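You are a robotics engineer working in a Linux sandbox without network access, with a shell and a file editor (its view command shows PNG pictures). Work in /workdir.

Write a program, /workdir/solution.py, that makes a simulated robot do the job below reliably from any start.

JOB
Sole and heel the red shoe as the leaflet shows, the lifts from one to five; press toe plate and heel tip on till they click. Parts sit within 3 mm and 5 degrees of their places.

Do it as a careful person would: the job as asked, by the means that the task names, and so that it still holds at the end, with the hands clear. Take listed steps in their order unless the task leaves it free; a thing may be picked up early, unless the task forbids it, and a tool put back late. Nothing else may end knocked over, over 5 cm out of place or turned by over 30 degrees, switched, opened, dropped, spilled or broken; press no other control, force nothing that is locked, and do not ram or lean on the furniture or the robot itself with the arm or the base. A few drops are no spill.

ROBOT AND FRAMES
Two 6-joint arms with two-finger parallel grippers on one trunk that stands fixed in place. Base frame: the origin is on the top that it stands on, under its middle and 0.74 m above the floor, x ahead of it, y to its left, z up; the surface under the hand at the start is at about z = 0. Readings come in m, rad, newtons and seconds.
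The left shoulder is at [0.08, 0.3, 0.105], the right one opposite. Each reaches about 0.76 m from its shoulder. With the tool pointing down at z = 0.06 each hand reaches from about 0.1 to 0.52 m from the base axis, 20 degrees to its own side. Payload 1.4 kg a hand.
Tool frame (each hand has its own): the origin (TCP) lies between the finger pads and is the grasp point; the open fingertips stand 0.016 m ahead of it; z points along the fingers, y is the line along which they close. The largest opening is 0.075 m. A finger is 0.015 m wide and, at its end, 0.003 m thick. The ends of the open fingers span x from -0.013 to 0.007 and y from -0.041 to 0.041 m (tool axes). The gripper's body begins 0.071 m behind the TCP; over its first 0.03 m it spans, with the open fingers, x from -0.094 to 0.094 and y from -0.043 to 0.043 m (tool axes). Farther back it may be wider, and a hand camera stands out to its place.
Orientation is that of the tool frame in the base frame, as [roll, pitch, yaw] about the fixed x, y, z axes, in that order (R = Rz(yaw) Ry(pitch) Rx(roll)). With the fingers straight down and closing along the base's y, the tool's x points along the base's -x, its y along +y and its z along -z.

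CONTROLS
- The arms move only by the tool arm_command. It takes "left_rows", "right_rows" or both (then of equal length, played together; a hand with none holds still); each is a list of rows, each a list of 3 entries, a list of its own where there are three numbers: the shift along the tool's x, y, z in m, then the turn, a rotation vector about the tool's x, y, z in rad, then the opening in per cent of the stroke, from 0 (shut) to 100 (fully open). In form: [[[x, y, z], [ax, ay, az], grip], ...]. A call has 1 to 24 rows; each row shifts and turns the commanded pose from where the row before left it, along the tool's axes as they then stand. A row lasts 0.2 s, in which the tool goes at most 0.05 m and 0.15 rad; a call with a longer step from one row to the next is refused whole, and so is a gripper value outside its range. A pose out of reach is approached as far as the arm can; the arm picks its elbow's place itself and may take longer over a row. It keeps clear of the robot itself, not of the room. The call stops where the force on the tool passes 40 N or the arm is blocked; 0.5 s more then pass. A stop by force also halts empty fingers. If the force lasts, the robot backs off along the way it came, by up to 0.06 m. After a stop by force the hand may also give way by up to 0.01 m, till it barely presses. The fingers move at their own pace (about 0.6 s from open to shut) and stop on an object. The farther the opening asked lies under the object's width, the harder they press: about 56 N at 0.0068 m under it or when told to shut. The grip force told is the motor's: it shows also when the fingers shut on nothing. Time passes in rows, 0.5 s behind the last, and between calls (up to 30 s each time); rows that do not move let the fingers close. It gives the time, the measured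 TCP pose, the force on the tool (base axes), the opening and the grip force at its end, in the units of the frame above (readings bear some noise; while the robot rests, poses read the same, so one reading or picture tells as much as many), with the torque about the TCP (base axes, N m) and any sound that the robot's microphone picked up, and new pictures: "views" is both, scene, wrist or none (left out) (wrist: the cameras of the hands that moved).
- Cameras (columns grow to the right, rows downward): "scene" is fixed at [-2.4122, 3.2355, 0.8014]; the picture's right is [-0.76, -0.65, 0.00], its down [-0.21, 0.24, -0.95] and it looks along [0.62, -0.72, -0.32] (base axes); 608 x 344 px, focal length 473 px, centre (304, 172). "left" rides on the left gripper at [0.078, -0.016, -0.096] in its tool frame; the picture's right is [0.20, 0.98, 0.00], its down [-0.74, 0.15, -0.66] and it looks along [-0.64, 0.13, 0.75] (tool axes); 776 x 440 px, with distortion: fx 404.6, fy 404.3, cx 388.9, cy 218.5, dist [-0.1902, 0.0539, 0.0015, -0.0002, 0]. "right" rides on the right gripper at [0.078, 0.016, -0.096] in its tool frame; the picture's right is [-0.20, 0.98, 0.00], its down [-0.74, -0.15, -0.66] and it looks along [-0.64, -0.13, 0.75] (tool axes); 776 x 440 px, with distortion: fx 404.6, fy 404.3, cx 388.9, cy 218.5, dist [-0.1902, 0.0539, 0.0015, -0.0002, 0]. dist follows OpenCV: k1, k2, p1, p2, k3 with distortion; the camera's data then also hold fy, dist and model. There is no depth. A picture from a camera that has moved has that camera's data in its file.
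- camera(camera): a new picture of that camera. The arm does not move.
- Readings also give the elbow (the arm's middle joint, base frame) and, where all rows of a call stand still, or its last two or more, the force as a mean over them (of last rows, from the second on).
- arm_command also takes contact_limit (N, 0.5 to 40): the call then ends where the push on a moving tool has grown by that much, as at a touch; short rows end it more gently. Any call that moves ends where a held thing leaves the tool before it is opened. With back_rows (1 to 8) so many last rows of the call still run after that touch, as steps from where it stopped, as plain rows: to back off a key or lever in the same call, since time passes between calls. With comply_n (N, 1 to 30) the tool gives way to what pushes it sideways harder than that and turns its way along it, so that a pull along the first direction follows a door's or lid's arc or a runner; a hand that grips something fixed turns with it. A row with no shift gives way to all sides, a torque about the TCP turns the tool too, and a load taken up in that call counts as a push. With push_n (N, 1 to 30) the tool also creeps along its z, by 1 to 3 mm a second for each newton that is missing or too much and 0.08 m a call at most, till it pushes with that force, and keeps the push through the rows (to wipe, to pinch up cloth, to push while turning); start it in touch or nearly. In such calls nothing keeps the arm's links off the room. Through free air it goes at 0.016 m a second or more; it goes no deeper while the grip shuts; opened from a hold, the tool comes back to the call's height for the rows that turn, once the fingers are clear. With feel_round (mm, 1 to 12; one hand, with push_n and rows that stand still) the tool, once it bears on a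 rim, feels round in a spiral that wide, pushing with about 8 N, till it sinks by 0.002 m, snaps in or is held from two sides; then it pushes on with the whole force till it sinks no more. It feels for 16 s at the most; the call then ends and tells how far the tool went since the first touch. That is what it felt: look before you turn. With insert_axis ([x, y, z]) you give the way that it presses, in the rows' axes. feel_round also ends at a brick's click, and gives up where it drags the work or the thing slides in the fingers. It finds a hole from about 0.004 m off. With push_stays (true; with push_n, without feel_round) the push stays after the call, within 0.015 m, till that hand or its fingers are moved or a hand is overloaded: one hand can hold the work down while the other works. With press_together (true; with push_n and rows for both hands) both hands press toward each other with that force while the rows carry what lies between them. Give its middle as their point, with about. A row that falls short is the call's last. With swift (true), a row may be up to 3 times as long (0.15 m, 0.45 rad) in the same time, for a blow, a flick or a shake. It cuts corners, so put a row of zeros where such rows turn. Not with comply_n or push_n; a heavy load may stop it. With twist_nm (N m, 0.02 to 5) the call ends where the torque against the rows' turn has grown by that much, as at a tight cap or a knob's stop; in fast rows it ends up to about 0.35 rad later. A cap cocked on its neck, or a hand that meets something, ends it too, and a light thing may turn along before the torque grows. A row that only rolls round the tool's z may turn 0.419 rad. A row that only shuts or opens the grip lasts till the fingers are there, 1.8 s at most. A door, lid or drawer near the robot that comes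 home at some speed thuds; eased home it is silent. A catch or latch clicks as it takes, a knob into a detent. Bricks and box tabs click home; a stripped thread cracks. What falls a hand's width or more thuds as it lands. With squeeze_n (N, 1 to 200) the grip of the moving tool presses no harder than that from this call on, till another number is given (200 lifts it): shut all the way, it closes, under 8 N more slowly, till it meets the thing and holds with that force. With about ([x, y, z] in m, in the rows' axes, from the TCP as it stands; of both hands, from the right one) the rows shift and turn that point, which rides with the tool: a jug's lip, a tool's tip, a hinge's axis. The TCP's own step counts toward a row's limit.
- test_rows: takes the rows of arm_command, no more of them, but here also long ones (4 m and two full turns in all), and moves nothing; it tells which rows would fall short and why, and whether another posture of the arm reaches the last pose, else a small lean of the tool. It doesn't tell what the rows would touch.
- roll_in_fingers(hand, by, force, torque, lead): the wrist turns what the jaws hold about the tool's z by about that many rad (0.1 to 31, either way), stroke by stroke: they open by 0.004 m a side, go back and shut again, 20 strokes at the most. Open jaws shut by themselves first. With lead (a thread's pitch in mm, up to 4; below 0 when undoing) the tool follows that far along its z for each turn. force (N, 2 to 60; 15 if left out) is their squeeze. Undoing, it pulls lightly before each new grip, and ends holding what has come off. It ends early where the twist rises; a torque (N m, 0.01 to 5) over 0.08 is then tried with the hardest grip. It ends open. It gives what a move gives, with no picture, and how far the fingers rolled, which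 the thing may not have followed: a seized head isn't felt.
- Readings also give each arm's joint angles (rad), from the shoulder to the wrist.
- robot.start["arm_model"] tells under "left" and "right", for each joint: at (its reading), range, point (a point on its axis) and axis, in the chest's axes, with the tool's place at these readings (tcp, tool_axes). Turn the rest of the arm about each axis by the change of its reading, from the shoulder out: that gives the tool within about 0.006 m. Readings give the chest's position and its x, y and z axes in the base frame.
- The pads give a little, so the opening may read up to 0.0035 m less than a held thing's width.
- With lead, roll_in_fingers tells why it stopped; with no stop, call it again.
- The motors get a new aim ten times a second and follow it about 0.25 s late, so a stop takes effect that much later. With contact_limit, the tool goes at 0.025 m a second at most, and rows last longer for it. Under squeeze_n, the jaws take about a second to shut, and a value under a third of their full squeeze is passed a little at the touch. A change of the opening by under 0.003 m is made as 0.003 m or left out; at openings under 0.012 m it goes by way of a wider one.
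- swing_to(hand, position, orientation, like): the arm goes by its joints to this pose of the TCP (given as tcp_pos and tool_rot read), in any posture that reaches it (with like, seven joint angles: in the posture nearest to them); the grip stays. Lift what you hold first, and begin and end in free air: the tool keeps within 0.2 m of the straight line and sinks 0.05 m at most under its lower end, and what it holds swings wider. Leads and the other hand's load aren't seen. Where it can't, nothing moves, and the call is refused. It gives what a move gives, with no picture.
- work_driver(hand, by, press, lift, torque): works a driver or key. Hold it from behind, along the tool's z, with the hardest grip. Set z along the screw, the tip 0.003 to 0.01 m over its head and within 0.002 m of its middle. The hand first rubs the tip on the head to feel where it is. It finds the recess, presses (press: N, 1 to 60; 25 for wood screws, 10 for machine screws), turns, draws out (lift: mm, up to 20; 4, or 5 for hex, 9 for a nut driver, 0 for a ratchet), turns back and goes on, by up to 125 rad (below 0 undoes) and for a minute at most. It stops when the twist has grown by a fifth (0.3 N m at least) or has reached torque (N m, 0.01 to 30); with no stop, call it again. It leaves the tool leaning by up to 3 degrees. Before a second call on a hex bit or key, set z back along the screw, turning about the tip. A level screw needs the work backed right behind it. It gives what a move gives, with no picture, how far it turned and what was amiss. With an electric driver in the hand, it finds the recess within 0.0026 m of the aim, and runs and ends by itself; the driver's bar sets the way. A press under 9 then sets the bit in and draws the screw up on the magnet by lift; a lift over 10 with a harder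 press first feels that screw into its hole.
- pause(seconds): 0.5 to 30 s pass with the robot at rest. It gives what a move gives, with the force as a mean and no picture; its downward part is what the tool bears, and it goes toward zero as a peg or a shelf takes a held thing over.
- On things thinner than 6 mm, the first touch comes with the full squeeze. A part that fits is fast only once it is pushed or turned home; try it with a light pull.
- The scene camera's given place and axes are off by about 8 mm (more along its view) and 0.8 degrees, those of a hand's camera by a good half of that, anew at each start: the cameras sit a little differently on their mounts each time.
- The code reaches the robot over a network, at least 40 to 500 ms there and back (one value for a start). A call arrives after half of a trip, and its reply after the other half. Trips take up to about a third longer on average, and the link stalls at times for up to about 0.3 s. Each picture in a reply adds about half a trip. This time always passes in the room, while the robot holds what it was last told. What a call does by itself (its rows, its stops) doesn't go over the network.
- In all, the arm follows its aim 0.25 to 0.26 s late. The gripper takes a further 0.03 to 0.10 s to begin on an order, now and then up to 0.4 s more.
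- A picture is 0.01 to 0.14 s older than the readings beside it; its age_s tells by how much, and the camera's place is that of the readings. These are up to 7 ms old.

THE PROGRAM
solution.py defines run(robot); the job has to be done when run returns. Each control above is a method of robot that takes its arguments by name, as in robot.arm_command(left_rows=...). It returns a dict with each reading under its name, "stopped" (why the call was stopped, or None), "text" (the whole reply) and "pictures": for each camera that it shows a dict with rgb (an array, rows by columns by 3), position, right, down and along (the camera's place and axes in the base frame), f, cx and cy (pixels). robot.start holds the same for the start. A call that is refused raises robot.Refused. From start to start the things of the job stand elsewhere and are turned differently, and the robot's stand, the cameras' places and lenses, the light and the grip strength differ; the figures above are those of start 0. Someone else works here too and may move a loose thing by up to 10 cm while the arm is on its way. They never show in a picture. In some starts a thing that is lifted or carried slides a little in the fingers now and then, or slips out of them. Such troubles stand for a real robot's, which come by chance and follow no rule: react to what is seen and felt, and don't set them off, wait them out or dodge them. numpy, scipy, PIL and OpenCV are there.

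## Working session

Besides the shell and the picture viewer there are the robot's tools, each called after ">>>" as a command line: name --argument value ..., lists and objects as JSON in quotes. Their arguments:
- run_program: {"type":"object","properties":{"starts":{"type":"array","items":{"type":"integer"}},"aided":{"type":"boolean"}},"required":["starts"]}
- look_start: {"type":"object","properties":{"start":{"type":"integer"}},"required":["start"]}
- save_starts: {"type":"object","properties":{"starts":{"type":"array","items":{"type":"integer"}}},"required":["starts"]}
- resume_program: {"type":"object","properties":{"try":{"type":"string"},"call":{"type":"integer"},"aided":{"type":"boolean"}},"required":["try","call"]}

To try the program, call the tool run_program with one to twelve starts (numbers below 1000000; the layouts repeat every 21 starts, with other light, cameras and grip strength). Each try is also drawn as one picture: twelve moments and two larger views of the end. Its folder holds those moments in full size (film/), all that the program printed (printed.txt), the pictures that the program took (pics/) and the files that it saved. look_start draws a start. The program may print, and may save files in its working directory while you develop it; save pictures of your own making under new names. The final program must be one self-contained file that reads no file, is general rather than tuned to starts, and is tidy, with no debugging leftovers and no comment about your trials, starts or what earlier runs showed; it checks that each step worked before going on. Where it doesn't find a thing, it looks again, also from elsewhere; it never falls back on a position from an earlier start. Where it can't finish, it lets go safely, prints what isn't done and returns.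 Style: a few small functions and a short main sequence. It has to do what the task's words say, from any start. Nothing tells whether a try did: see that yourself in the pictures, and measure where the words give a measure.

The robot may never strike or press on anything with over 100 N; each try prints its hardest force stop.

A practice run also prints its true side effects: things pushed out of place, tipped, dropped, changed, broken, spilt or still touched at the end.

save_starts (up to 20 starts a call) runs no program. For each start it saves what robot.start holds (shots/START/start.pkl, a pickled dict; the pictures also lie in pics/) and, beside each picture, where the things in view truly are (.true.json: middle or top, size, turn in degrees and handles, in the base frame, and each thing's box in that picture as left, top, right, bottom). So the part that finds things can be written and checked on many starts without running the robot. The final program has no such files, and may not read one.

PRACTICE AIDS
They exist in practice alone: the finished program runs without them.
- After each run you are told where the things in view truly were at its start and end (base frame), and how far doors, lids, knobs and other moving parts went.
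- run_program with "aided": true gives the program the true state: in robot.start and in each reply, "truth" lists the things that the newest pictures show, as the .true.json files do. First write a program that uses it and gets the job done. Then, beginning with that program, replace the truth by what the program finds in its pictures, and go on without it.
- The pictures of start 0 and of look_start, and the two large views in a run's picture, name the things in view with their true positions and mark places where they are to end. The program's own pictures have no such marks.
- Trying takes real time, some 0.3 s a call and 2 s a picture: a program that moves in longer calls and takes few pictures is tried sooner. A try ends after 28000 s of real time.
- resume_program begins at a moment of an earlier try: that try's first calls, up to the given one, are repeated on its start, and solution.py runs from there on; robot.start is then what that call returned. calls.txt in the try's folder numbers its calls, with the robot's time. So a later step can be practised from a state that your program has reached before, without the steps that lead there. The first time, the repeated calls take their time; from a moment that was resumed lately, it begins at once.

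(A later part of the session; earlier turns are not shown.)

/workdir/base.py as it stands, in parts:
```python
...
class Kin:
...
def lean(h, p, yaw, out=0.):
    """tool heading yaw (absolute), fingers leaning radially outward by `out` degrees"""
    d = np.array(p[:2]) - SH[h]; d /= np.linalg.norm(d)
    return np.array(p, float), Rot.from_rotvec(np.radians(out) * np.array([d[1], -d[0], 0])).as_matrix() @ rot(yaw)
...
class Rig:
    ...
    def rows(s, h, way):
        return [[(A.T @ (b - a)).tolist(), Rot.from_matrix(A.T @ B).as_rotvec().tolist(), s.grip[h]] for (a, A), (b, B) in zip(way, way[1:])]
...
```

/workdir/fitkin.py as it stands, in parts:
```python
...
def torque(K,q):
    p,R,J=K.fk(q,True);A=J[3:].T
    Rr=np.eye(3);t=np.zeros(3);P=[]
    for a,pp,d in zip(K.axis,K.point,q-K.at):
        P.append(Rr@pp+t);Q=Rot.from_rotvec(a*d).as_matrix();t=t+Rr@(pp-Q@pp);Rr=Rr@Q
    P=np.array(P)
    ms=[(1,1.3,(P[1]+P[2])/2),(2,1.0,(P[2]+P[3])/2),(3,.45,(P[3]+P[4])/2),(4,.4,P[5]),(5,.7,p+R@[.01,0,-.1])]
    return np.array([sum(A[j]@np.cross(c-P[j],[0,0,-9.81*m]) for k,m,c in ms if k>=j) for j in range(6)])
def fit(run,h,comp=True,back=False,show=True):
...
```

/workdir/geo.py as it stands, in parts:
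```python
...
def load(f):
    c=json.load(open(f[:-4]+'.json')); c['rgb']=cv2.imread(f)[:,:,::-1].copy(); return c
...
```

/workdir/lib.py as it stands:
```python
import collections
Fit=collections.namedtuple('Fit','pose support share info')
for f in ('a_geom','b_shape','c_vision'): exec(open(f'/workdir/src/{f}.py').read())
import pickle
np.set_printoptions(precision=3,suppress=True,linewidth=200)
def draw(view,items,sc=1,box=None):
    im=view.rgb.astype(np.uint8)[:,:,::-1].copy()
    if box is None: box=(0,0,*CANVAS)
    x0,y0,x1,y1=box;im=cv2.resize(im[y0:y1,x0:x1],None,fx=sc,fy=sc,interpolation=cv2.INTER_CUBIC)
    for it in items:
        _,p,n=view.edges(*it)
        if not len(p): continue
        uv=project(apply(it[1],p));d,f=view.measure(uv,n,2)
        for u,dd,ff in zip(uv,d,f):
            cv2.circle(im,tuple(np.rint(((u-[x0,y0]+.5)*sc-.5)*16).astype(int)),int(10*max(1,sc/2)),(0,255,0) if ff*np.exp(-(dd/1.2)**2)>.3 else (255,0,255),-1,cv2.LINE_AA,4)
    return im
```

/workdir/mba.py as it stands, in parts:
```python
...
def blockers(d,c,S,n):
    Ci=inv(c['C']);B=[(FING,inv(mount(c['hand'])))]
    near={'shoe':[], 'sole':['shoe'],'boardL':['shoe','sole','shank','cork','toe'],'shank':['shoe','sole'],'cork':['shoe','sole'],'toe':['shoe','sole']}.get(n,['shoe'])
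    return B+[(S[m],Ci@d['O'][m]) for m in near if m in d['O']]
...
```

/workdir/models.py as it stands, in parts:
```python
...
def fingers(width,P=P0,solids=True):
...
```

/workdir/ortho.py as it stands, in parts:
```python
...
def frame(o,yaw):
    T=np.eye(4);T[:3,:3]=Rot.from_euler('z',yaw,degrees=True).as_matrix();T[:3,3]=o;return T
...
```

```bash
cd /workdir; mkdir -p old_src; cp src/*.py old_src/; sed -i "s#/workdir/src/#/workdir/old_src/#" lib.py
cat > src/a_geom.py <<'E'
"""Sole and heel the red shoe.

The hand cameras fit edge models of the shoe, the parts and the fingers. All sightings together calibrate the
arms as the work goes on. The left hand sets every part; the right hand brings it those that it cannot reach.
"""
from collections import namedtuple
from itertools import product

import cv2
import numpy as np
from scipy.spatial import ConvexHull
from scipy.spatial.transform import Rotation

MM, DEG = 1e-3, np.pi / 180
inv, norm = np.linalg.inv, np.linalg.norm


class Failed(Exception):
    """A step that could not be done."""


# ---------------------------------------------------------------- poses

def pose(shift=(0, 0, 0), turn=(0, 0, 0)):
    """A 4 x 4 pose from a shift and a rotation vector."""
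    T = np.eye(4)
    T[:3, :3] = cv2.Rodrigues(np.array(turn, float))[0]
    T[:3, 3] = shift
    return T


def exp(v):
    return pose(v[:3], v[3:])


def log(T):
    R = T[:3, :3]
    sine = np.array([R[2, 1] - R[1, 2], R[0, 2] - R[2, 0], R[1, 0] - R[0, 1]]) / 2
    angle = np.arctan2(norm(sine), (R.trace() - 1) / 2)
    return np.r_[T[:3, 3], angle * unit(sine) if angle < 3 else Rotation.from_matrix(R).as_rotvec()]


def adjoint(T):
    """Carries a small motion from the frame T into the frame that T is given in."""
    (x, y, z), A = T[:3, 3], np.zeros((6, 6))
    A[:3, :3] = A[3:, 3:] = T[:3, :3]
    A[:3, 3:] = np.array([[0, -z, y], [z, 0, -x], [-y, x, 0]]) @ T[:3, :3]
    return A


def apply(T, points):
    return points @ T[:3, :3].T + T[:3, 3]


def unit(v):
    return v / np.maximum(norm(v, axis=-1, keepdims=True), 1e-12)


def level(place, yaw):
    return pose(place, (0, 0, yaw))


def up(height):
    return pose((0, 0, height))


def heading(T):
    return np.arctan2(T[1, 0], T[0, 0])


def tilt(T):
    return np.arccos(np.clip(T[2, 2], -1, 1))


def pointing(yaw, lean):
    """The tool pointing down, its camera facing along yaw and its fingers leaning forward by lean."""
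    return level((0, 0, 0), yaw) @ pose(turn=(0, np.pi - lean, 0))


def spread(shift, turn):
    """Six sizes of a motion, from mm and degrees."""
    return np.r_[np.broadcast_to(shift, 3) * MM, np.broadcast_to(turn, 3) * DEG]
E
cat > src/b_shape.py <<'E'
# ---------------------------------------------------------------- shapes

class Shape:
    """Edge points and convex solids of a thing. It is drawn in mm and kept in m."""

    def __init__(self):
        self.points, self.tangents, self.walls = np.zeros((3, 0, 3))
        self.radii, self.owners, self.solids = np.zeros(0), np.zeros(0, int), []

    def line(self, corners, wall=0, radius=0., gap=2., owner=0):
        """Edges through the corners. With a wall they show only from that side (1: right, -1: left)."""
        corners = np.array(corners, float) * MM
        for a, b in zip(corners, corners[1:]):
            n = max(1, round(norm(b - a) / MM / gap))
            self.points = np.r_[self.points, a + (np.arange(n)[:, None] + 0.5) / n * (b - a)]
            self.tangents = np.r_[self.tangents, [unit(b - a)] * n]
            self.walls = np.r_[self.walls, [wall * unit(np.cross(b - a, [0, 0, 1]))] * n]
            self.radii = np.r_[self.radii, [radius * MM] * n]
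            self.owners = np.r_[self.owners, [owner] * n]
        return self

    def ring(self, x, y, z, radius, owner=0):
        angles = np.linspace(0, 2 * np.pi, 13)
        return self.line([(x + radius * np.cos(a), y + radius * np.sin(a), z) for a in angles], gap=9, owner=owner)

    def solid(self, corners):
        corners = np.array(corners, float) * MM
        self.solids.append((0, np.unique(ConvexHull(corners).equations.round(5), axis=0), corners))
        return self

    def add(self, other, T):
        """Take in another shape that stands at T."""
        first = 1 + self.owners.max(initial=-1)
        self.points = np.r_[self.points, apply(T, other.points)]
        self.tangents = np.r_[self.tangents, other.tangents @ T[:3, :3].T]
        self.walls = np.r_[self.walls, other.walls @ T[:3, :3].T]
        self.radii, self.owners = np.r_[self.radii, other.radii], np.r_[self.owners, other.owners + first]
        self.solids += [(owner + first, planes @ inv(T), apply(T, corners)) for owner, planes, corners in other.solids]
        return self

    def distance(self, points):
        """About how far the nearest of the points is from the solids."""
        return min((points @ planes[:, :3].T + planes[:, 3]).max(1).min() for _, planes, _ in self.solids)


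# The shoe's frame: the origin is the foot of the rear heel pin, x points to the toe, z up.
BENDS, SHOE_HEIGHT, BLOCK_HEIGHT, BOARD_HEIGHT = (41.9, 114), 118.7 * MM, 20 * MM, 7 * MM
HEEL_PINS, TOE_PINS = [(0, 0), (24, 0)], [(188.7, 4.3), (188.7, -16.7)]
WELT = [(-22.2, -0.2), (-21.9, -5.1), (-20.9, -10.5), (-15.5, -16.3), (-6.6, -20.2), (1.8, -22.5), (11.7, -24.7),
        (24, -25.7), (38, -26.1), (62, -25.7), (74.3, -28.2), (102.2, -35.5), (120.3, -39.6), (135.6, -41.8),
        (148, -40.9), (161.8, -39.3), (175.5, -36.8), (187.4, -32.3), (197.2, -27.1), (203.5, -21.4), (206, -13),
        (206.4, -6.1), (205.7, 2.6), (202.6, 9.1), (195.3, 15.9), (184.7, 22.1), (172.7, 27.6), (160.5, 31.1),
        (148.4, 33.8), (135.9, 36.3), (120.1, 35.9), (103.9, 34.1), (89.8, 32.2), (62.3, 27.7), (38, 26.5),
        (23.9, 25.1), (11.7, 23.4), (2.1, 20.8), (-6.1, 18), (-14.2, 14.2), (-19.8, 9.6), (-21.6, 5.5)]
POCKET = [(128.8, -28), (130.5, -29.9), (146, -29.4), (160, -27.8), (171.5, -25.6), (179.6, -22.8), (181.1, -20.9),
          (181.1, 10.5), (179.9, 12.9), (171.5, 17.1), (160.4, 20.6), (146.3, 23.9), (135, 26), (130.6, 25.7),
          (128.8, 23.9)]
TOE = [(180.7, -32.6), (189, -29), (196, -25.3), (202, -19.9), (204.1, -13.1), (204.4, -6.2), (203.7, 1.9),
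       (201.1, 7.8), (193.8, 14.4), (180.6, 21.9)]
HEEL = [(0.003, 0.07), (0.018, 0.282), (0.06, 0.43), (0.14, 0.577), (0.26, 0.716), (0.4, 0.841), (0.56, 0.94),
        (0.75, 0.979), (1, 1)]


def rise(x):
    """The height of the welt along the shoe."""
    return np.interp(x, BENDS, (0, 34.1))


def draped(outline, height):
    """A closed outline laid over the welt at a height, with corners at its bends."""
    outline, corners = np.array(outline, float), []
    for a, b in zip(outline, np.roll(outline, -1, 0)):
        cuts = sorted((x - a[0]) / (b[0] - a[0]) for x in BENDS if (a[0] - x) * (b[0] - x) < 0)
        corners += [a + t * (b - a) for t in [0, *cuts]]
    corners = np.array(corners + corners[:1])
    return np.c_[corners, rise(corners[:, 0]) + height]


def sections(corners):
    """The corners of the heel, the waist and the forepart."""
    limits = (-np.inf, *BENDS, np.inf)
    parts = [corners[(corners[:, 0] > a - 1e-6) & (corners[:, 0] < b + 1e-6)] for a, b in zip(limits, limits[1:])]
    return [part for part in parts if len(part) > 2]


def strip(x0, x1, half, r):
    """The outline of a strip with rounded corners."""
    centres = [(x1 - r, half - r), (x0 + r, half - r), (x0 + r, r - half), (x1 - r, r - half)]
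    return [(x + r * np.cos(a), y + r * np.sin(a)) for k, (x, y) in enumerate(centres)
            for a in (np.arange(4) * 30 + k * 90) * DEG]


def inset(outline, by):
    outline = np.array(outline)
    inward = unit(np.roll(outline, -1, 0) - outline) @ [[0, 1], [-1, 0]]
    both = inward + np.roll(inward, 1, 0)
    return outline + by * both / (both * inward).sum(1, keepdims=True)


def heel_outline(back, half):
    side = np.array(HEEL) * (38 - back, half) + (back, 0)
    return np.r_[side * (1, -1), side[::-1]]


def shoe_shape():
    shape, welt = Shape(), draped(WELT, 0)
    shape.line(welt).line(welt - (0, 0, 2.8), wall=1)
    for hollow in strip(15.1, 123.8, 8.85, 4.8), POCKET:
        shape.line(draped(hollow, 0)).line(draped(hollow, -3.7), wall=-1)
    for (x, y), side in product(HEEL_PINS, (1, -1)):
        shape.line([(x, y, 4), (x, y, 36)], radius=1.97 * side, owner=1)
    for x, y in product((4, 110.1), (-32.4, 29.8)):
        shape.ring(x, y, -106.6, 4.95, owner=2)
    for top in sections(welt - (0, 0, 1)):
        shape.solid(np.r_[top, np.c_[top[:, :2], np.interp(top[:, 0], (80, 150, 208), (-62, -15, 12))]])
    return shape.solid([(30 + 20 * np.cos(a), 20 * np.sin(a), z) for a, z in product(range(6), (-60, -103))])


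def finger_shape(width):
    """The outlines of the fingers and the solids of the gripper, in the tool's frame."""
    shape, half = Shape(), width / MM / 2
    for side in 1, -1:
        def place(corners):
            return [(x, side * (y + half), z) for x, y, z in corners]
        shape.line(place([(7.2, 20.6, -42.4), (7.1, 7.62, -11), (7, 2.82, 16.05), (7, 0, 16.05), (-3.8, 0, 16),
                          (-16.9, 0.07, 1.8), (-50.8, 2.45, -35.2)]), gap=1.5)
        shape.solid(place([(x, y, 16) for x, y in product((7, -3.8), (0, 2.8))]
                          + [(7, 1, -11), (7, 7.6, -11), (-28.6, 1, -11), (-28.6, 5, -11)]))
        shape.solid(place([(7, 1, -11), (7, 7.6, -11), (-28.6, 1, -11), (-28.6, 5, -11), (7, 24, -50), (7, 26, -62),
                           (7, 3, -62), (-75, 3, -62), (-75, 8, -62)]))
        shape.solid(place(product((-5, 9), (-half - 25, 27), (-80, -64))))
    return shape.solid(list(product((-94, 7), (-45, 45), (-100, -71))))


class Part:
    """A part of the kit. Its frame lies on its underside, midway between the places where it is gripped.

    grip: that point in the shoe's frame. floor: the height of the underside over the welt once it is seated.
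    across: whether it is gripped across the shoe. entry: how far over its seat it meets its pins or its rim.
    colour: the logarithms of red over green, blue over green, and green.
    """

    def __init__(self, name, outline, thick, holes, grip, width, floor, entry, colour, across=False, clicks=False):
        self.name, self.colour, self.across, self.clicks = name, np.array(colour), across, clicks
        self.thick, self.width, self.entry = thick * MM, width * MM, entry * MM
        self.seat = pose(np.r_[grip, rise(grip[0]) + floor] * MM)
        shape, top = Shape(), draped(outline, floor + thick)
        shape.line(top).line(top - (0, 0, thick), wall=1)
        for x, y in holes:
            shape.ring(x, y, rise(x) + floor + thick, 2.2)
        for corners in sections(top):
            shape.solid(np.r_[corners, corners - (0, 0, thick)])
        self.shape = Shape().add(shape, inv(self.seat))
        self.face = apply(inv(self.seat), draped(inset(outline, 3), floor + thick) * MM)
        self.pins = apply(inv(self.seat), np.array([(x, y, rise(x) + floor) for x, y in holes]).reshape(-1, 3) * MM)
        self.foot = -self.shape.points[:, 2].min()


def lift(number, back, half, colour):
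    floor = 6 * number - 1
    return Part(f"lift {number}", heel_outline(back, half), 5.8, HEEL_PINS, ((38 + back) / 2, 0), 38 - back,
                floor, 39 - floor, colour)


SHANK = Part("shank", strip(16.1, 123.1, 8.03, 3.9), 3.3, HEEL_PINS[1:], (46, 0), 16, -3.7, 42.7, (-0.03, 0.04, 4.95),
             across=True)
CORK = Part("cork filler", inset(POCKET, 1.05), 3.7, [], (155, -3), 50.2, -3.7, 3.7, (0.39, -0.56, 4.6))
SOLE = Part("sole", WELT, 4.9, HEEL_PINS + TOE_PINS, (50, 0.6), 53, 0, 39, (0.27, -0.4, 5.05), across=True)
TOE_PLATE = Part("toe plate", TOE, 3.9, TOE_PINS, (192.5, -6.2), 23.7, 5, 4, (0.26, -1.4, 4.55), clicks=True)
LIFTS = [lift(1, -22.6, 25.3, (0.63, -0.56, 3.9)), lift(2, -21.5, 24.25, (0.1, -0.19, 5.26)),
         lift(3, -20, 22.95, (1.24, -0.17, 3.75)), lift(4, -19, 21.8, (0.32, -0.49, 4.88)),
         lift(5, -17.7, 20.6, (0.02, -0.02, 4.7))]
HEEL_TIP = Part("heel tip", heel_outline(-16.3, 19.1), 6.3, [], (10.9, 0), 54.3, 35, 4, (0.06, 0.1, 2.95), clicks=True)
PARTS = [SHANK, CORK, SOLE, TOE_PLATE, *LIFTS, HEEL_TIP]
E
cat > src/c_vision.py <<'E'
# ---------------------------------------------------------------- pictures

FOCAL, CENTRE, CANVAS = 404.6, np.array([480., 270.]), (960, 540)
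LENS = np.array([[FOCAL, 0, CENTRE[0]], [0, FOCAL, CENTRE[1]], [0, 0, 1]])
Fit = namedtuple("Fit", "pose support share info")


def project(points):
    return FOCAL * points[..., :2] / np.maximum(points[..., 2:], 0.02) + CENTRE


def pixels(image, uv):
    u, v = np.moveaxis(np.rint(uv).clip(0, np.array(CANVAS) - 1).astype(int), -1, 0)
    return image[v, u]


def hidden(points, eye, planes, margin):
    """Which points the eye cannot see for a convex solid, given by its planes."""
    out = points @ planes[:, :3].T + planes[:, 3] - margin
    rate = (eye - points) @ planes[:, :3].T
    t = -out / np.where(np.abs(rate) < 1e-9, 1e-9, rate)
    enter = np.where(rate <= -1e-9, t, 0).max(1).clip(0)
    return enter < np.where(rate > -1e-9, t, 1).min(1).clip(None, 1)


class View:
    """An undistorted hand camera picture with its colour gradients. Poses are in the camera's frame."""

    def __init__(self, picture):
        lens = np.array([[picture["f"], 0, picture["cx"]], [0, picture["fy"], picture["cy"]], [0, 0, 1]])
        maps = cv2.initUndistortRectifyMap(lens, np.array(picture["dist"], float), None, LENS, CANVAS, cv2.CV_32FC1)
        raw = picture["rgb"].astype(np.float32)
        self.rgb = cv2.remap(raw, *maps, cv2.INTER_CUBIC, borderMode=cv2.BORDER_REPLICATE).clip(0, 255)
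        covered = cv2.remap(np.ones(raw.shape[:2], np.uint8), *maps, cv2.INTER_NEAREST)
        self.inside = cv2.erode(covered, np.ones((9, 9))) > 0
        smooth, light = cv2.GaussianBlur(self.rgb, (0, 0), 0.7), 32 * (cv2.GaussianBlur(self.rgb, (0, 0), 8) + 30)
        self.gx, self.gy = cv2.Scharr(smooth, -1, 1, 0) / light, cv2.Scharr(smooth, -1, 0, 1) / light
        self.blockers, self.maps = [], {}

    def unblocked(self, X, blockers):
        """Which points lie in the picture with nothing in front of them."""
        seen = pixels(self.inside, project(X)) & (X[:, 2] > 0.03)
        for shape, T in [*self.blockers, *blockers]:
            back = inv(T)
            for _, planes, _ in shape.solids:
                seen[seen] = ~hidden(apply(back, X[seen]), back[:3, 3], planes, 0.7 * MM)
        return seen

    def edges(self, shape, T, blockers=()):
        """The shape's edge points in sight, and the normals of the edges in the picture."""
        eye = inv(T)[:3, 3]
        sight = unit(eye - shape.points)
        points = shape.points + shape.radii[:, None] * unit(np.cross(shape.tangents, sight))
        X = apply(T, points)
        seen = self.unblocked(X, blockers) & ((shape.walls * sight).sum(1) >= 0.2 * norm(shape.walls, axis=1))
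        for owner, planes, _ in shape.solids:
            k = seen & (shape.owners != owner)
            seen[k] = ~hidden(points[k], eye, planes, 0.2 * MM)
        along = project(X + 1e-4 * shape.tangents @ T[:3, :3].T) - project(X)
        return points[seen], unit(along[seen] @ [[0, 1], [-1, 0]])

    def measure(self, uv, normals, reach):
        """Offset and firmness of the best edge along each normal, nearer ones being preferred."""
        steps = np.arange(-reach - 1, reach + 1.1, 0.5)
        grid = (uv[:, None] + steps[:, None] * normals[:, None]).astype(np.float32)
        gx, gy = (cv2.remap(g, grid, None, cv2.INTER_CUBIC) for g in (self.gx, self.gy))
        nx, ny = normals.T[:, :, None, None]
        power = norm(gx * nx + gy * ny, axis=2)
        firm = (power - norm(gy * nx - gx * ny, axis=2)).clip(0)
        firm = (firm ** 2 / (firm ** 2 + 0.03 ** 2))[:, 1:-1]
        a, b, c = power[:, :-2], power[:, 1:-1], power[:, 2:]
        firm *= (b >= a) & (b > c) & (b > 0.3 * power.max(1, keepdims=True))
        best = np.arange(len(uv)), (firm * b ** 0.3 * np.exp(-(steps[1:-1] / reach) ** 2)).argmax(1)
        bend = np.minimum(a[best] - 2 * b[best] + c[best], -1e-9)
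        return steps[1:-1][best[1]] + (0.25 * (a[best] - c[best]) / bend).clip(-0.5, 0.5), firm[best]

    def refine(self, shape, T, sigma, blockers=(), prior=None, reaches=(6, 4, 3, 2, 2)):
        """Pull the pose T onto the picture's edges, held softly to the prior pose."""
        prior, hold = T if prior is None else prior, np.diag(1 / sigma ** 2)
        for reach in reaches:
            points, normals = self.edges(shape, T, blockers)
            if len(points) < 15:
                return Fit(T, 0., 0., np.zeros((6, 6)))
            uv = project(apply(T, points))
            offsets, firm = self.measure(uv, normals, reach)
            target = (uv * normals).sum(1) + offsets
            for _ in range(3):
                X = apply(T, points)
                miss = target - (project(X) * normals).sum(1)
                pull = FOCAL / X[:, 2:] * np.c_[normals, -(normals * X[:, :2]).sum(1) / X[:, 2]] @ T[:3, :3]
                J = np.c_[pull, np.cross(points, pull)]
                weight = 0.5 * firm / (1 + (miss / (0.3 * reach)) ** 2)
                info = J.T * weight @ J
                T = T @ exp(np.linalg.solve(info + hold, J.T @ (weight * miss) - hold @ log(inv(prior) @ T)))
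        support = firm * np.exp(-(miss / 1.2) ** 2)
        return Fit(T, support.mean(), len(points) / (~shape.walls.any(1)).sum(), info)

    def response(self, blur):
        """For eight directions, how near each pixel is to an edge across that direction."""
        if not self.maps:
            self.maps[0] = []
            xx, xy, yy = ((a * b) @ np.ones(3, np.float32) for a, b in
                          [(self.gx, self.gx), (self.gx, self.gy), (self.gy, self.gy)])
            for angle in np.arange(8) * np.pi / 8:
                c, s = float(np.cos(angle)), float(np.sin(angle))
                across = (c * c * xx + 2 * c * s * xy + s * s * yy).clip(0)
                firm = (np.sqrt(across) - 1.5 * np.sqrt((xx + yy - across).clip(0))).clip(0)
                self.maps[0].append(cv2.blur(firm ** 2 / (firm ** 2 + 0.03 ** 2), (3, 3)) * self.inside)
        if blur not in self.maps:
            self.maps[blur] = np.stack([cv2.GaussianBlur(cv2.dilate(firm, np.ones((blur, blur))), (0, 0), blur / 2)
                                        for firm in self.maps[0]], -1)
        return self.maps[blur]

    def free(self, blockers):
        """Mask of the picture outside the blockers."""
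        mask = self.inside.astype(np.uint8)
        for shape, T in [*self.blockers, *blockers]:
            for _, _, corners in shape.solids:
                outline = cv2.convexHull(project(apply(T, corners)).clip(-3000, 3000).astype(np.int32))
                cv2.fillConvexPoly(mask, outline, 0)
        return cv2.erode(mask, np.ones((7, 7))) > 0

    def scores(self, shape, T, moves, blur, free, count=60):
        """How well the shape's outline lies on edges, for many moves away from the pose T."""
        if len(moves) > 4000:
            return np.concatenate([self.scores(shape, T, some, blur, free, count) for some in np.array_split(moves, 4)])
        always = np.flatnonzero(~shape.walls.any(1) & (shape.radii == 0))
        k = always[np.linspace(0, len(always) - 1, count).astype(int)]
        R = (T[:3, :3] @ Rotation.from_rotvec(moves[:, 3:]).as_matrix()).astype(np.float32).reshape(-1, 3)
        X, D = ((R @ v[k].T.astype(np.float32)).reshape(-1, 3, count) for v in (shape.points, shape.tangents))
        X += apply(T, moves[:, :3]).astype(np.float32)[:, :, None]
        x, y = (X[:, i] / np.maximum(X[:, 2], 0.02) for i in (0, 1))
        way = np.rint(np.arctan2(D[:, 0] - x * D[:, 2], y * D[:, 2] - D[:, 1]) * (8 / np.pi)).astype(np.int32) & 7
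        u, v = ((FOCAL * w + size / 2 + 0.5).clip(0, size - 1).astype(np.int32) for w, size in zip((x, y), CANVAS))
        at = v * CANVAS[0] + u
        seen = free.ravel()[at]
        return (self.response(blur).ravel()[at * 8 + way] * seen).sum(1) / (0.6 * seen.sum(1) + 0.4 * count)

    def search(self, shape, T, moves, sigma, blockers=(), keep=3):
        """The best distinct fits of the shape, starting from many moves away from the pose T."""
        rng, free, scatter = np.random.default_rng(0), self.free(blockers), moves.std(0)
        centre, wide = moves.mean(0), scatter > sigma
        moves = moves[np.argsort(-self.scores(shape, T, moves, 9, free, 36))[:20 * keep]]
        size = np.ptp(shape.points, axis=0).max()
        for blur in (9, 5, 5, 3, 3):
            far = norm(apply(T, moves[:, :3]), axis=1)[:, None, None]
            step = 0.6 * blur * far / FOCAL * np.r_[1, 1, 1, [2 / size] * 3]
            near = moves[:, None] + rng.normal(size=(len(moves), 30, 6)) * np.minimum(step, 0.6 * scatter)
            near[:, 0] = moves
            score = self.scores(shape, T, near.reshape(-1, 6), blur, free).reshape(len(moves), -1)
            moves, score = near[np.arange(len(moves)), score.argmax(1)], score.max(1)
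        fits, tried = [], []
        for k in np.argsort(-score):
            if len(tried) < keep and all(np.abs((moves[k] - move) / step[k]).max() > 3 for move in tried):
                tried.append(moves[k])
                prior = T @ exp(np.where(wide, moves[k], centre))
                fits.append(self.refine(shape, T @ exp(moves[k]), sigma, blockers, prior))
        return sorted(fits, key=lambda fit: -fit.support * min(fit.share, 0.6))

    def likeness(self, part, T, blockers=()):
        """How well the colour of the face at T suits the part, from 0 to 1."""
        X = apply(T, np.r_[part.face, 0.9 * part.face + 0.1 * np.roll(part.face, len(part.face) // 2, 0)])
        X = X[self.unblocked(X, blockers)]
        if len(X) < 4:
            return 0.
        red, green, blue = np.log(np.median(pixels(self.rgb, project(X)), axis=0) + 10)
        slack = (0.12, 0.2, 0.4) + 0.25 * np.r_[np.abs(part.colour[:2]) + (part.colour[2] < 3.3), 0]
        return 1 / (1 + ((((red - green, blue - green, green) - part.colour) / slack) ** 2).sum() ** 2 / 60)
E
cat > src/d_arm.py <<'E'
# ---------------------------------------------------------------- arms

class Arm:
    """One arm. Poses of its tool are true ones: the readings put right by the calibration."""

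    MASSES = np.array([0, 0, 1.15, 0.73, 0.22, 0.4, 0.7])
    SOFTNESS = np.array([0, 0.04, 0.03, 0.7, 0.8, 0.29]) * DEG
    PLAY = np.array([0.08, 0.03, 0.01, 0.01, 0.045, 0.055]) * DEG

    def __init__(self, robot, hand):
        self.robot, self.hand, start = robot, hand, robot.start
        model = start["arm_model"][hand]
        self.moving = np.ptp(model["range"], axis=1) > 0.1
        self.at, self.limits, points, axes = (np.array(model[key])[self.moving] for key in ("at", "range", "point", "axis"))
        self.points, self.axes = points + start["chest position"], unit(axes)
        turn = Rotation.from_matrix(np.transpose(model["tool_axes"])).as_rotvec()
        self.home = pose(np.add(model["tcp"], start["chest position"]), turn)
        self.base, self.offsets, self.flange, self.local = np.eye(4), np.zeros(6), np.eye(4), np.eye(4)
        self.q, self.slack, self.opening = None, np.zeros(6), 100
        self.held, self.grasp, self.heard = None, None, ""
        self.read(start)
        picture = start["pictures"][hand]
        turn = Rotation.from_matrix(np.transpose([picture[key] for key in ("right", "down", "along")])).as_rotvec()
        self.mount = inv(self.reading) @ pose(picture["position"], turn)

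    def chain(self, q):
        """The tool's pose, the joints' twists and the torques of the arm's weight."""
        T, axes, points = np.eye(4), [], []
        for axis, point, angle in zip(self.axes, self.points, q - self.at):
            axes.append(T[:3, :3] @ axis)
            points.append(apply(T, point))
            joint = pose(turn=axis * angle)
            joint[:3, 3] = point - joint[:3, :3] @ point
            T = T @ joint
        T, axes, points = T @ self.home, np.array(axes), np.array(points)
        levers = np.r_[points, [apply(T, np.array([0.01, 0, -0.1]))]] - points[:, None]
        moments = (np.triu(np.tile(self.MASSES, (6, 1)))[:, :, None] * levers).sum(1)
        torques = 9.81 * (axes[:, 1] * moments[:, 0] - axes[:, 0] * moments[:, 1])
        return T, np.c_[np.cross(points, axes), axes].T, torques

    def joints(self, T, q):
        """The joint angles near q that give a pose; None where there are none."""
        for _ in range(50):
            now, twists, _ = self.chain(q)
            miss = log(inv(now) @ T)
            if np.abs(miss).max() < 1e-5:
                return q
            J = adjoint(inv(now)) @ twists
            step = np.linalg.solve(J.T @ J + 1e-6 * np.eye(6), J.T @ miss)
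            q = q + step * min(1, 0.4 / np.abs(step).max())
        return None

    def read(self, reply):
        told = {key[len(self.hand) + 1:]: value for key, value in reply.items() if key.startswith(self.hand)}
        self.reading = pose(told["tcp_pos"], Rotation.from_euler("xyz", told["tool_rot"]).as_rotvec())
        angles = np.array(told["joint angles"])[self.moving]
        q = self.joints(self.reading, angles)
        q = angles if q is None else q
        self.slack = (self.slack - (q - (q if self.q is None else self.q))).clip(-self.PLAY, self.PLAY)
        self.q, self.bent = q, q + self.slack + self.SOFTNESS * self.chain(q)[2]
        self.force, self.width = np.array(told["ft_force"]), told["grip_width"]

    def tool(self):
        return self.base @ self.chain(self.bent + self.offsets)[0] @ self.flange @ self.local

    def camera(self):
        return self.tool() @ self.mount

    def solve(self, T, q=None):
        """The joint readings at which the tool truly stands at T; None where there are none."""
        q = self.joints(inv(self.base) @ T @ inv(self.flange @ self.local), self.at if q is None else q)
        return None if q is None else q - self.offsets - self.SOFTNESS * self.chain(q)[2]

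    def margin(self, T):
        """How far the joints stay from their limits with the tool at T."""
        q = self.solve(T)
        return -1 if q is None else min((q - self.limits[:, 0]).min(), (self.limits[:, 1] - q).min())

    def send(self, rows, **options):
        """Play the rows; tell whether they ran to their end."""
        for first in range(0, len(rows), 24):
            reply = self.robot.arm_command(**{self.hand + "_rows": rows[first:first + 24]}, views="none", **options)
            self.read(reply)
            self.heard += reply["text"]
            if reply["stopped"] or any("out of reach" in key for key in reply):
                return False
        return True

    def follow(self, way, **options):
        steps = [log(inv(a) @ b) for a, b in zip(way, way[1:])]
        return self.send([[step[:3].tolist(), step[3:].tolist(), self.opening] for step in steps], **options)

    def swing(self, *stations, pace=0.035):
        """Go by the joints through the stations."""
        way = [self.chain(self.q)[0]]
        for a, b in zip((self.q, *stations), stations):
            b = b.clip(self.limits[:, 0] + 0.02, self.limits[:, 1] - 0.02)
            fine = [self.chain(q)[0] for q in np.linspace(a, b, 9)]
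            steps = np.array([log(inv(A) @ B) for A, B in zip(fine, fine[1:])])
            count = int(8 * max(norm(steps[:, :3], axis=1).max() / pace, norm(steps[:, 3:], axis=1).max() / 0.13)) + 1
            way += [self.chain(q)[0] for q in np.linspace(a, b, count + 1)[1:]]
        return self.follow(way)

    def go(self, T, pace=0.012, **options):
        """Go straight to a pose, or as near to it as the joints allow."""
        q = self.solve(T, self.q)
        if q is None:
            raise Failed(f"the {self.hand} hand cannot reach a place")
        q = (q - self.slack).clip(self.limits[:, 0] + 0.012, self.limits[:, 1] - 0.012)
        start = self.chain(self.q)[0]
        step = log(inv(start) @ self.chain(q)[0])
        count = int(max(norm(step[:3]) / pace, norm(step[3:]) / 0.08)) + 1
        return self.follow([start @ exp(step * t) for t in np.linspace(0, 1, count + 1)], **options)

    def shift(self, height, **options):
        """Go straight up or down."""
        return self.go(up(height) @ self.tool() @ self.unslack(), **options)

    def unslack(self):
        return np.eye(4)

    def tucked(self, q):
        """The posture drawn in and raised, in which the arm swings over everything."""
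        return np.r_[q[0], -0.13, 1.49, 1.36, np.pi / 2, q[5]]

    def travel(self, T):
        """Go to a pose through free air."""
        q = self.solve(T)
        if q is None:
            raise Failed(f"the {self.hand} hand cannot reach a place")
        near = norm(log(inv(self.tool()) @ T) / spread(70, 40)) < 1
        for _ in range(3):
            if self.swing(q) if near else self.swing(self.tucked(self.q), self.tucked(q), q):
                return
        raise Failed(f"the {self.hand} arm is blocked")

    def park(self):
        self.swing(self.tucked(self.q), self.tucked(self.at))

    def open(self, width, **options):
        """Set the opening of the fingers."""
        self.opening = float(np.clip(100 * width / 0.075, 0, 100))
        self.send([[[0, 0, 0], [0, 0, 0], self.opening]] * 2, **options)

    def picture(self):
        reply = self.robot.camera(camera=self.hand)
        self.read(reply)
        return View(reply["pictures"][self.hand])
E
python3 - <<'E'
for f in ('a_geom','b_shape','c_vision','d_arm'): exec(open(f'src/{f}.py').read())
import pickle,time
class R: start=pickle.load(open('shots/3/start.pkl','rb'))
a=Arm(R,'left');np.set_printoptions(precision=3,suppress=True)
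print(a.mount,a.q,a.bent)
for r,z,l in [(.21,.21,15),(.2,.215,18),(.19,.22,20),(.2,.21,15)]:
    t=time.time();print(r,z,l,a.solve(pose((.06+r,.3,z))@pointing(0,l*DEG)),time.time()-t)
from fitkin import torque;from kin import Kin
K=Kin(R.start['arm_model']['left'],np.array([0,0,.105]));q=a.q+[.2,.1,.1,-.3,.3,.2];print(torque(K,q),a.chain(q)[2])
for p in PARTS: print(p.name,p.seat[:3,3],p.foot,len(p.shape.points),[len(s[1]) for s in p.shape.solids])
t=time.time();f=finger_shape(.075);print(time.time()-t);s=shoe_shape();print([len(x[1]) for x in s.solids],len(s.points))
E
```

```text
[[ 0.201 -0.739 -0.643  0.078]
 [ 0.98   0.151  0.132 -0.017]
 [-0.    -0.657  0.754 -0.096]
 [ 0.     0.     0.     1.   ]] [0.004 0.428 1.36  1.345 1.565 0.01 ] [0.004 0.433 1.363 1.341 1.565 0.01 ]
0.21 0.21 15 [-0.001 -0.248  1.679  1.443  1.57  -0.001] 0.005710124969482422
0.2 0.215 18 [-0.001 -0.322  1.714  1.429  1.57  -0.001] 0.006150007247924805
0.19 0.22 20 [-0.001 -0.379  1.733  1.432  1.57  -0.001] 0.0022516250610351562
0.2 0.21 15 [-0.001 -0.283  1.704  1.453  1.57  -0.001] 0.001978635787963867
[ 0.      9.0611  4.887  -0.1049 -0.0973  0.0963] [ 0.      9.0587  4.8846 -0.1072 -0.0973  0.0963]
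shank [ 0.046   0.     -0.0018] 0.0019391123439667138 268 [12, 6, 12]
cork filler [ 0.155  -0.003   0.0304] -0.0 188 [17]
sole [0.05   0.0006 0.0038] 0.0038309292649098487 578 [21, 7, 23]
toe plate [ 0.1925 -0.0062  0.0391] -0.0 158 [12]
lift 1 [0.0077 0.     0.005 ] -8.673617379884035e-19 222 [20]
lift 2 [0.0083 0.     0.011 ] -0.0 212 [20]
lift 3 [0.009 0.    0.017] -0.0 206 [20]
lift 4 [0.0095 0.     0.023 ] -0.0 200 [20]
lift 5 [0.0102 0.     0.029 ] 3.469446951953614e-18 196 [20]
heel tip [0.0109 0.     0.035 ] -0.0 164 [20]
0.003350973129272461
[21, 14, 41, 8] 1092
```

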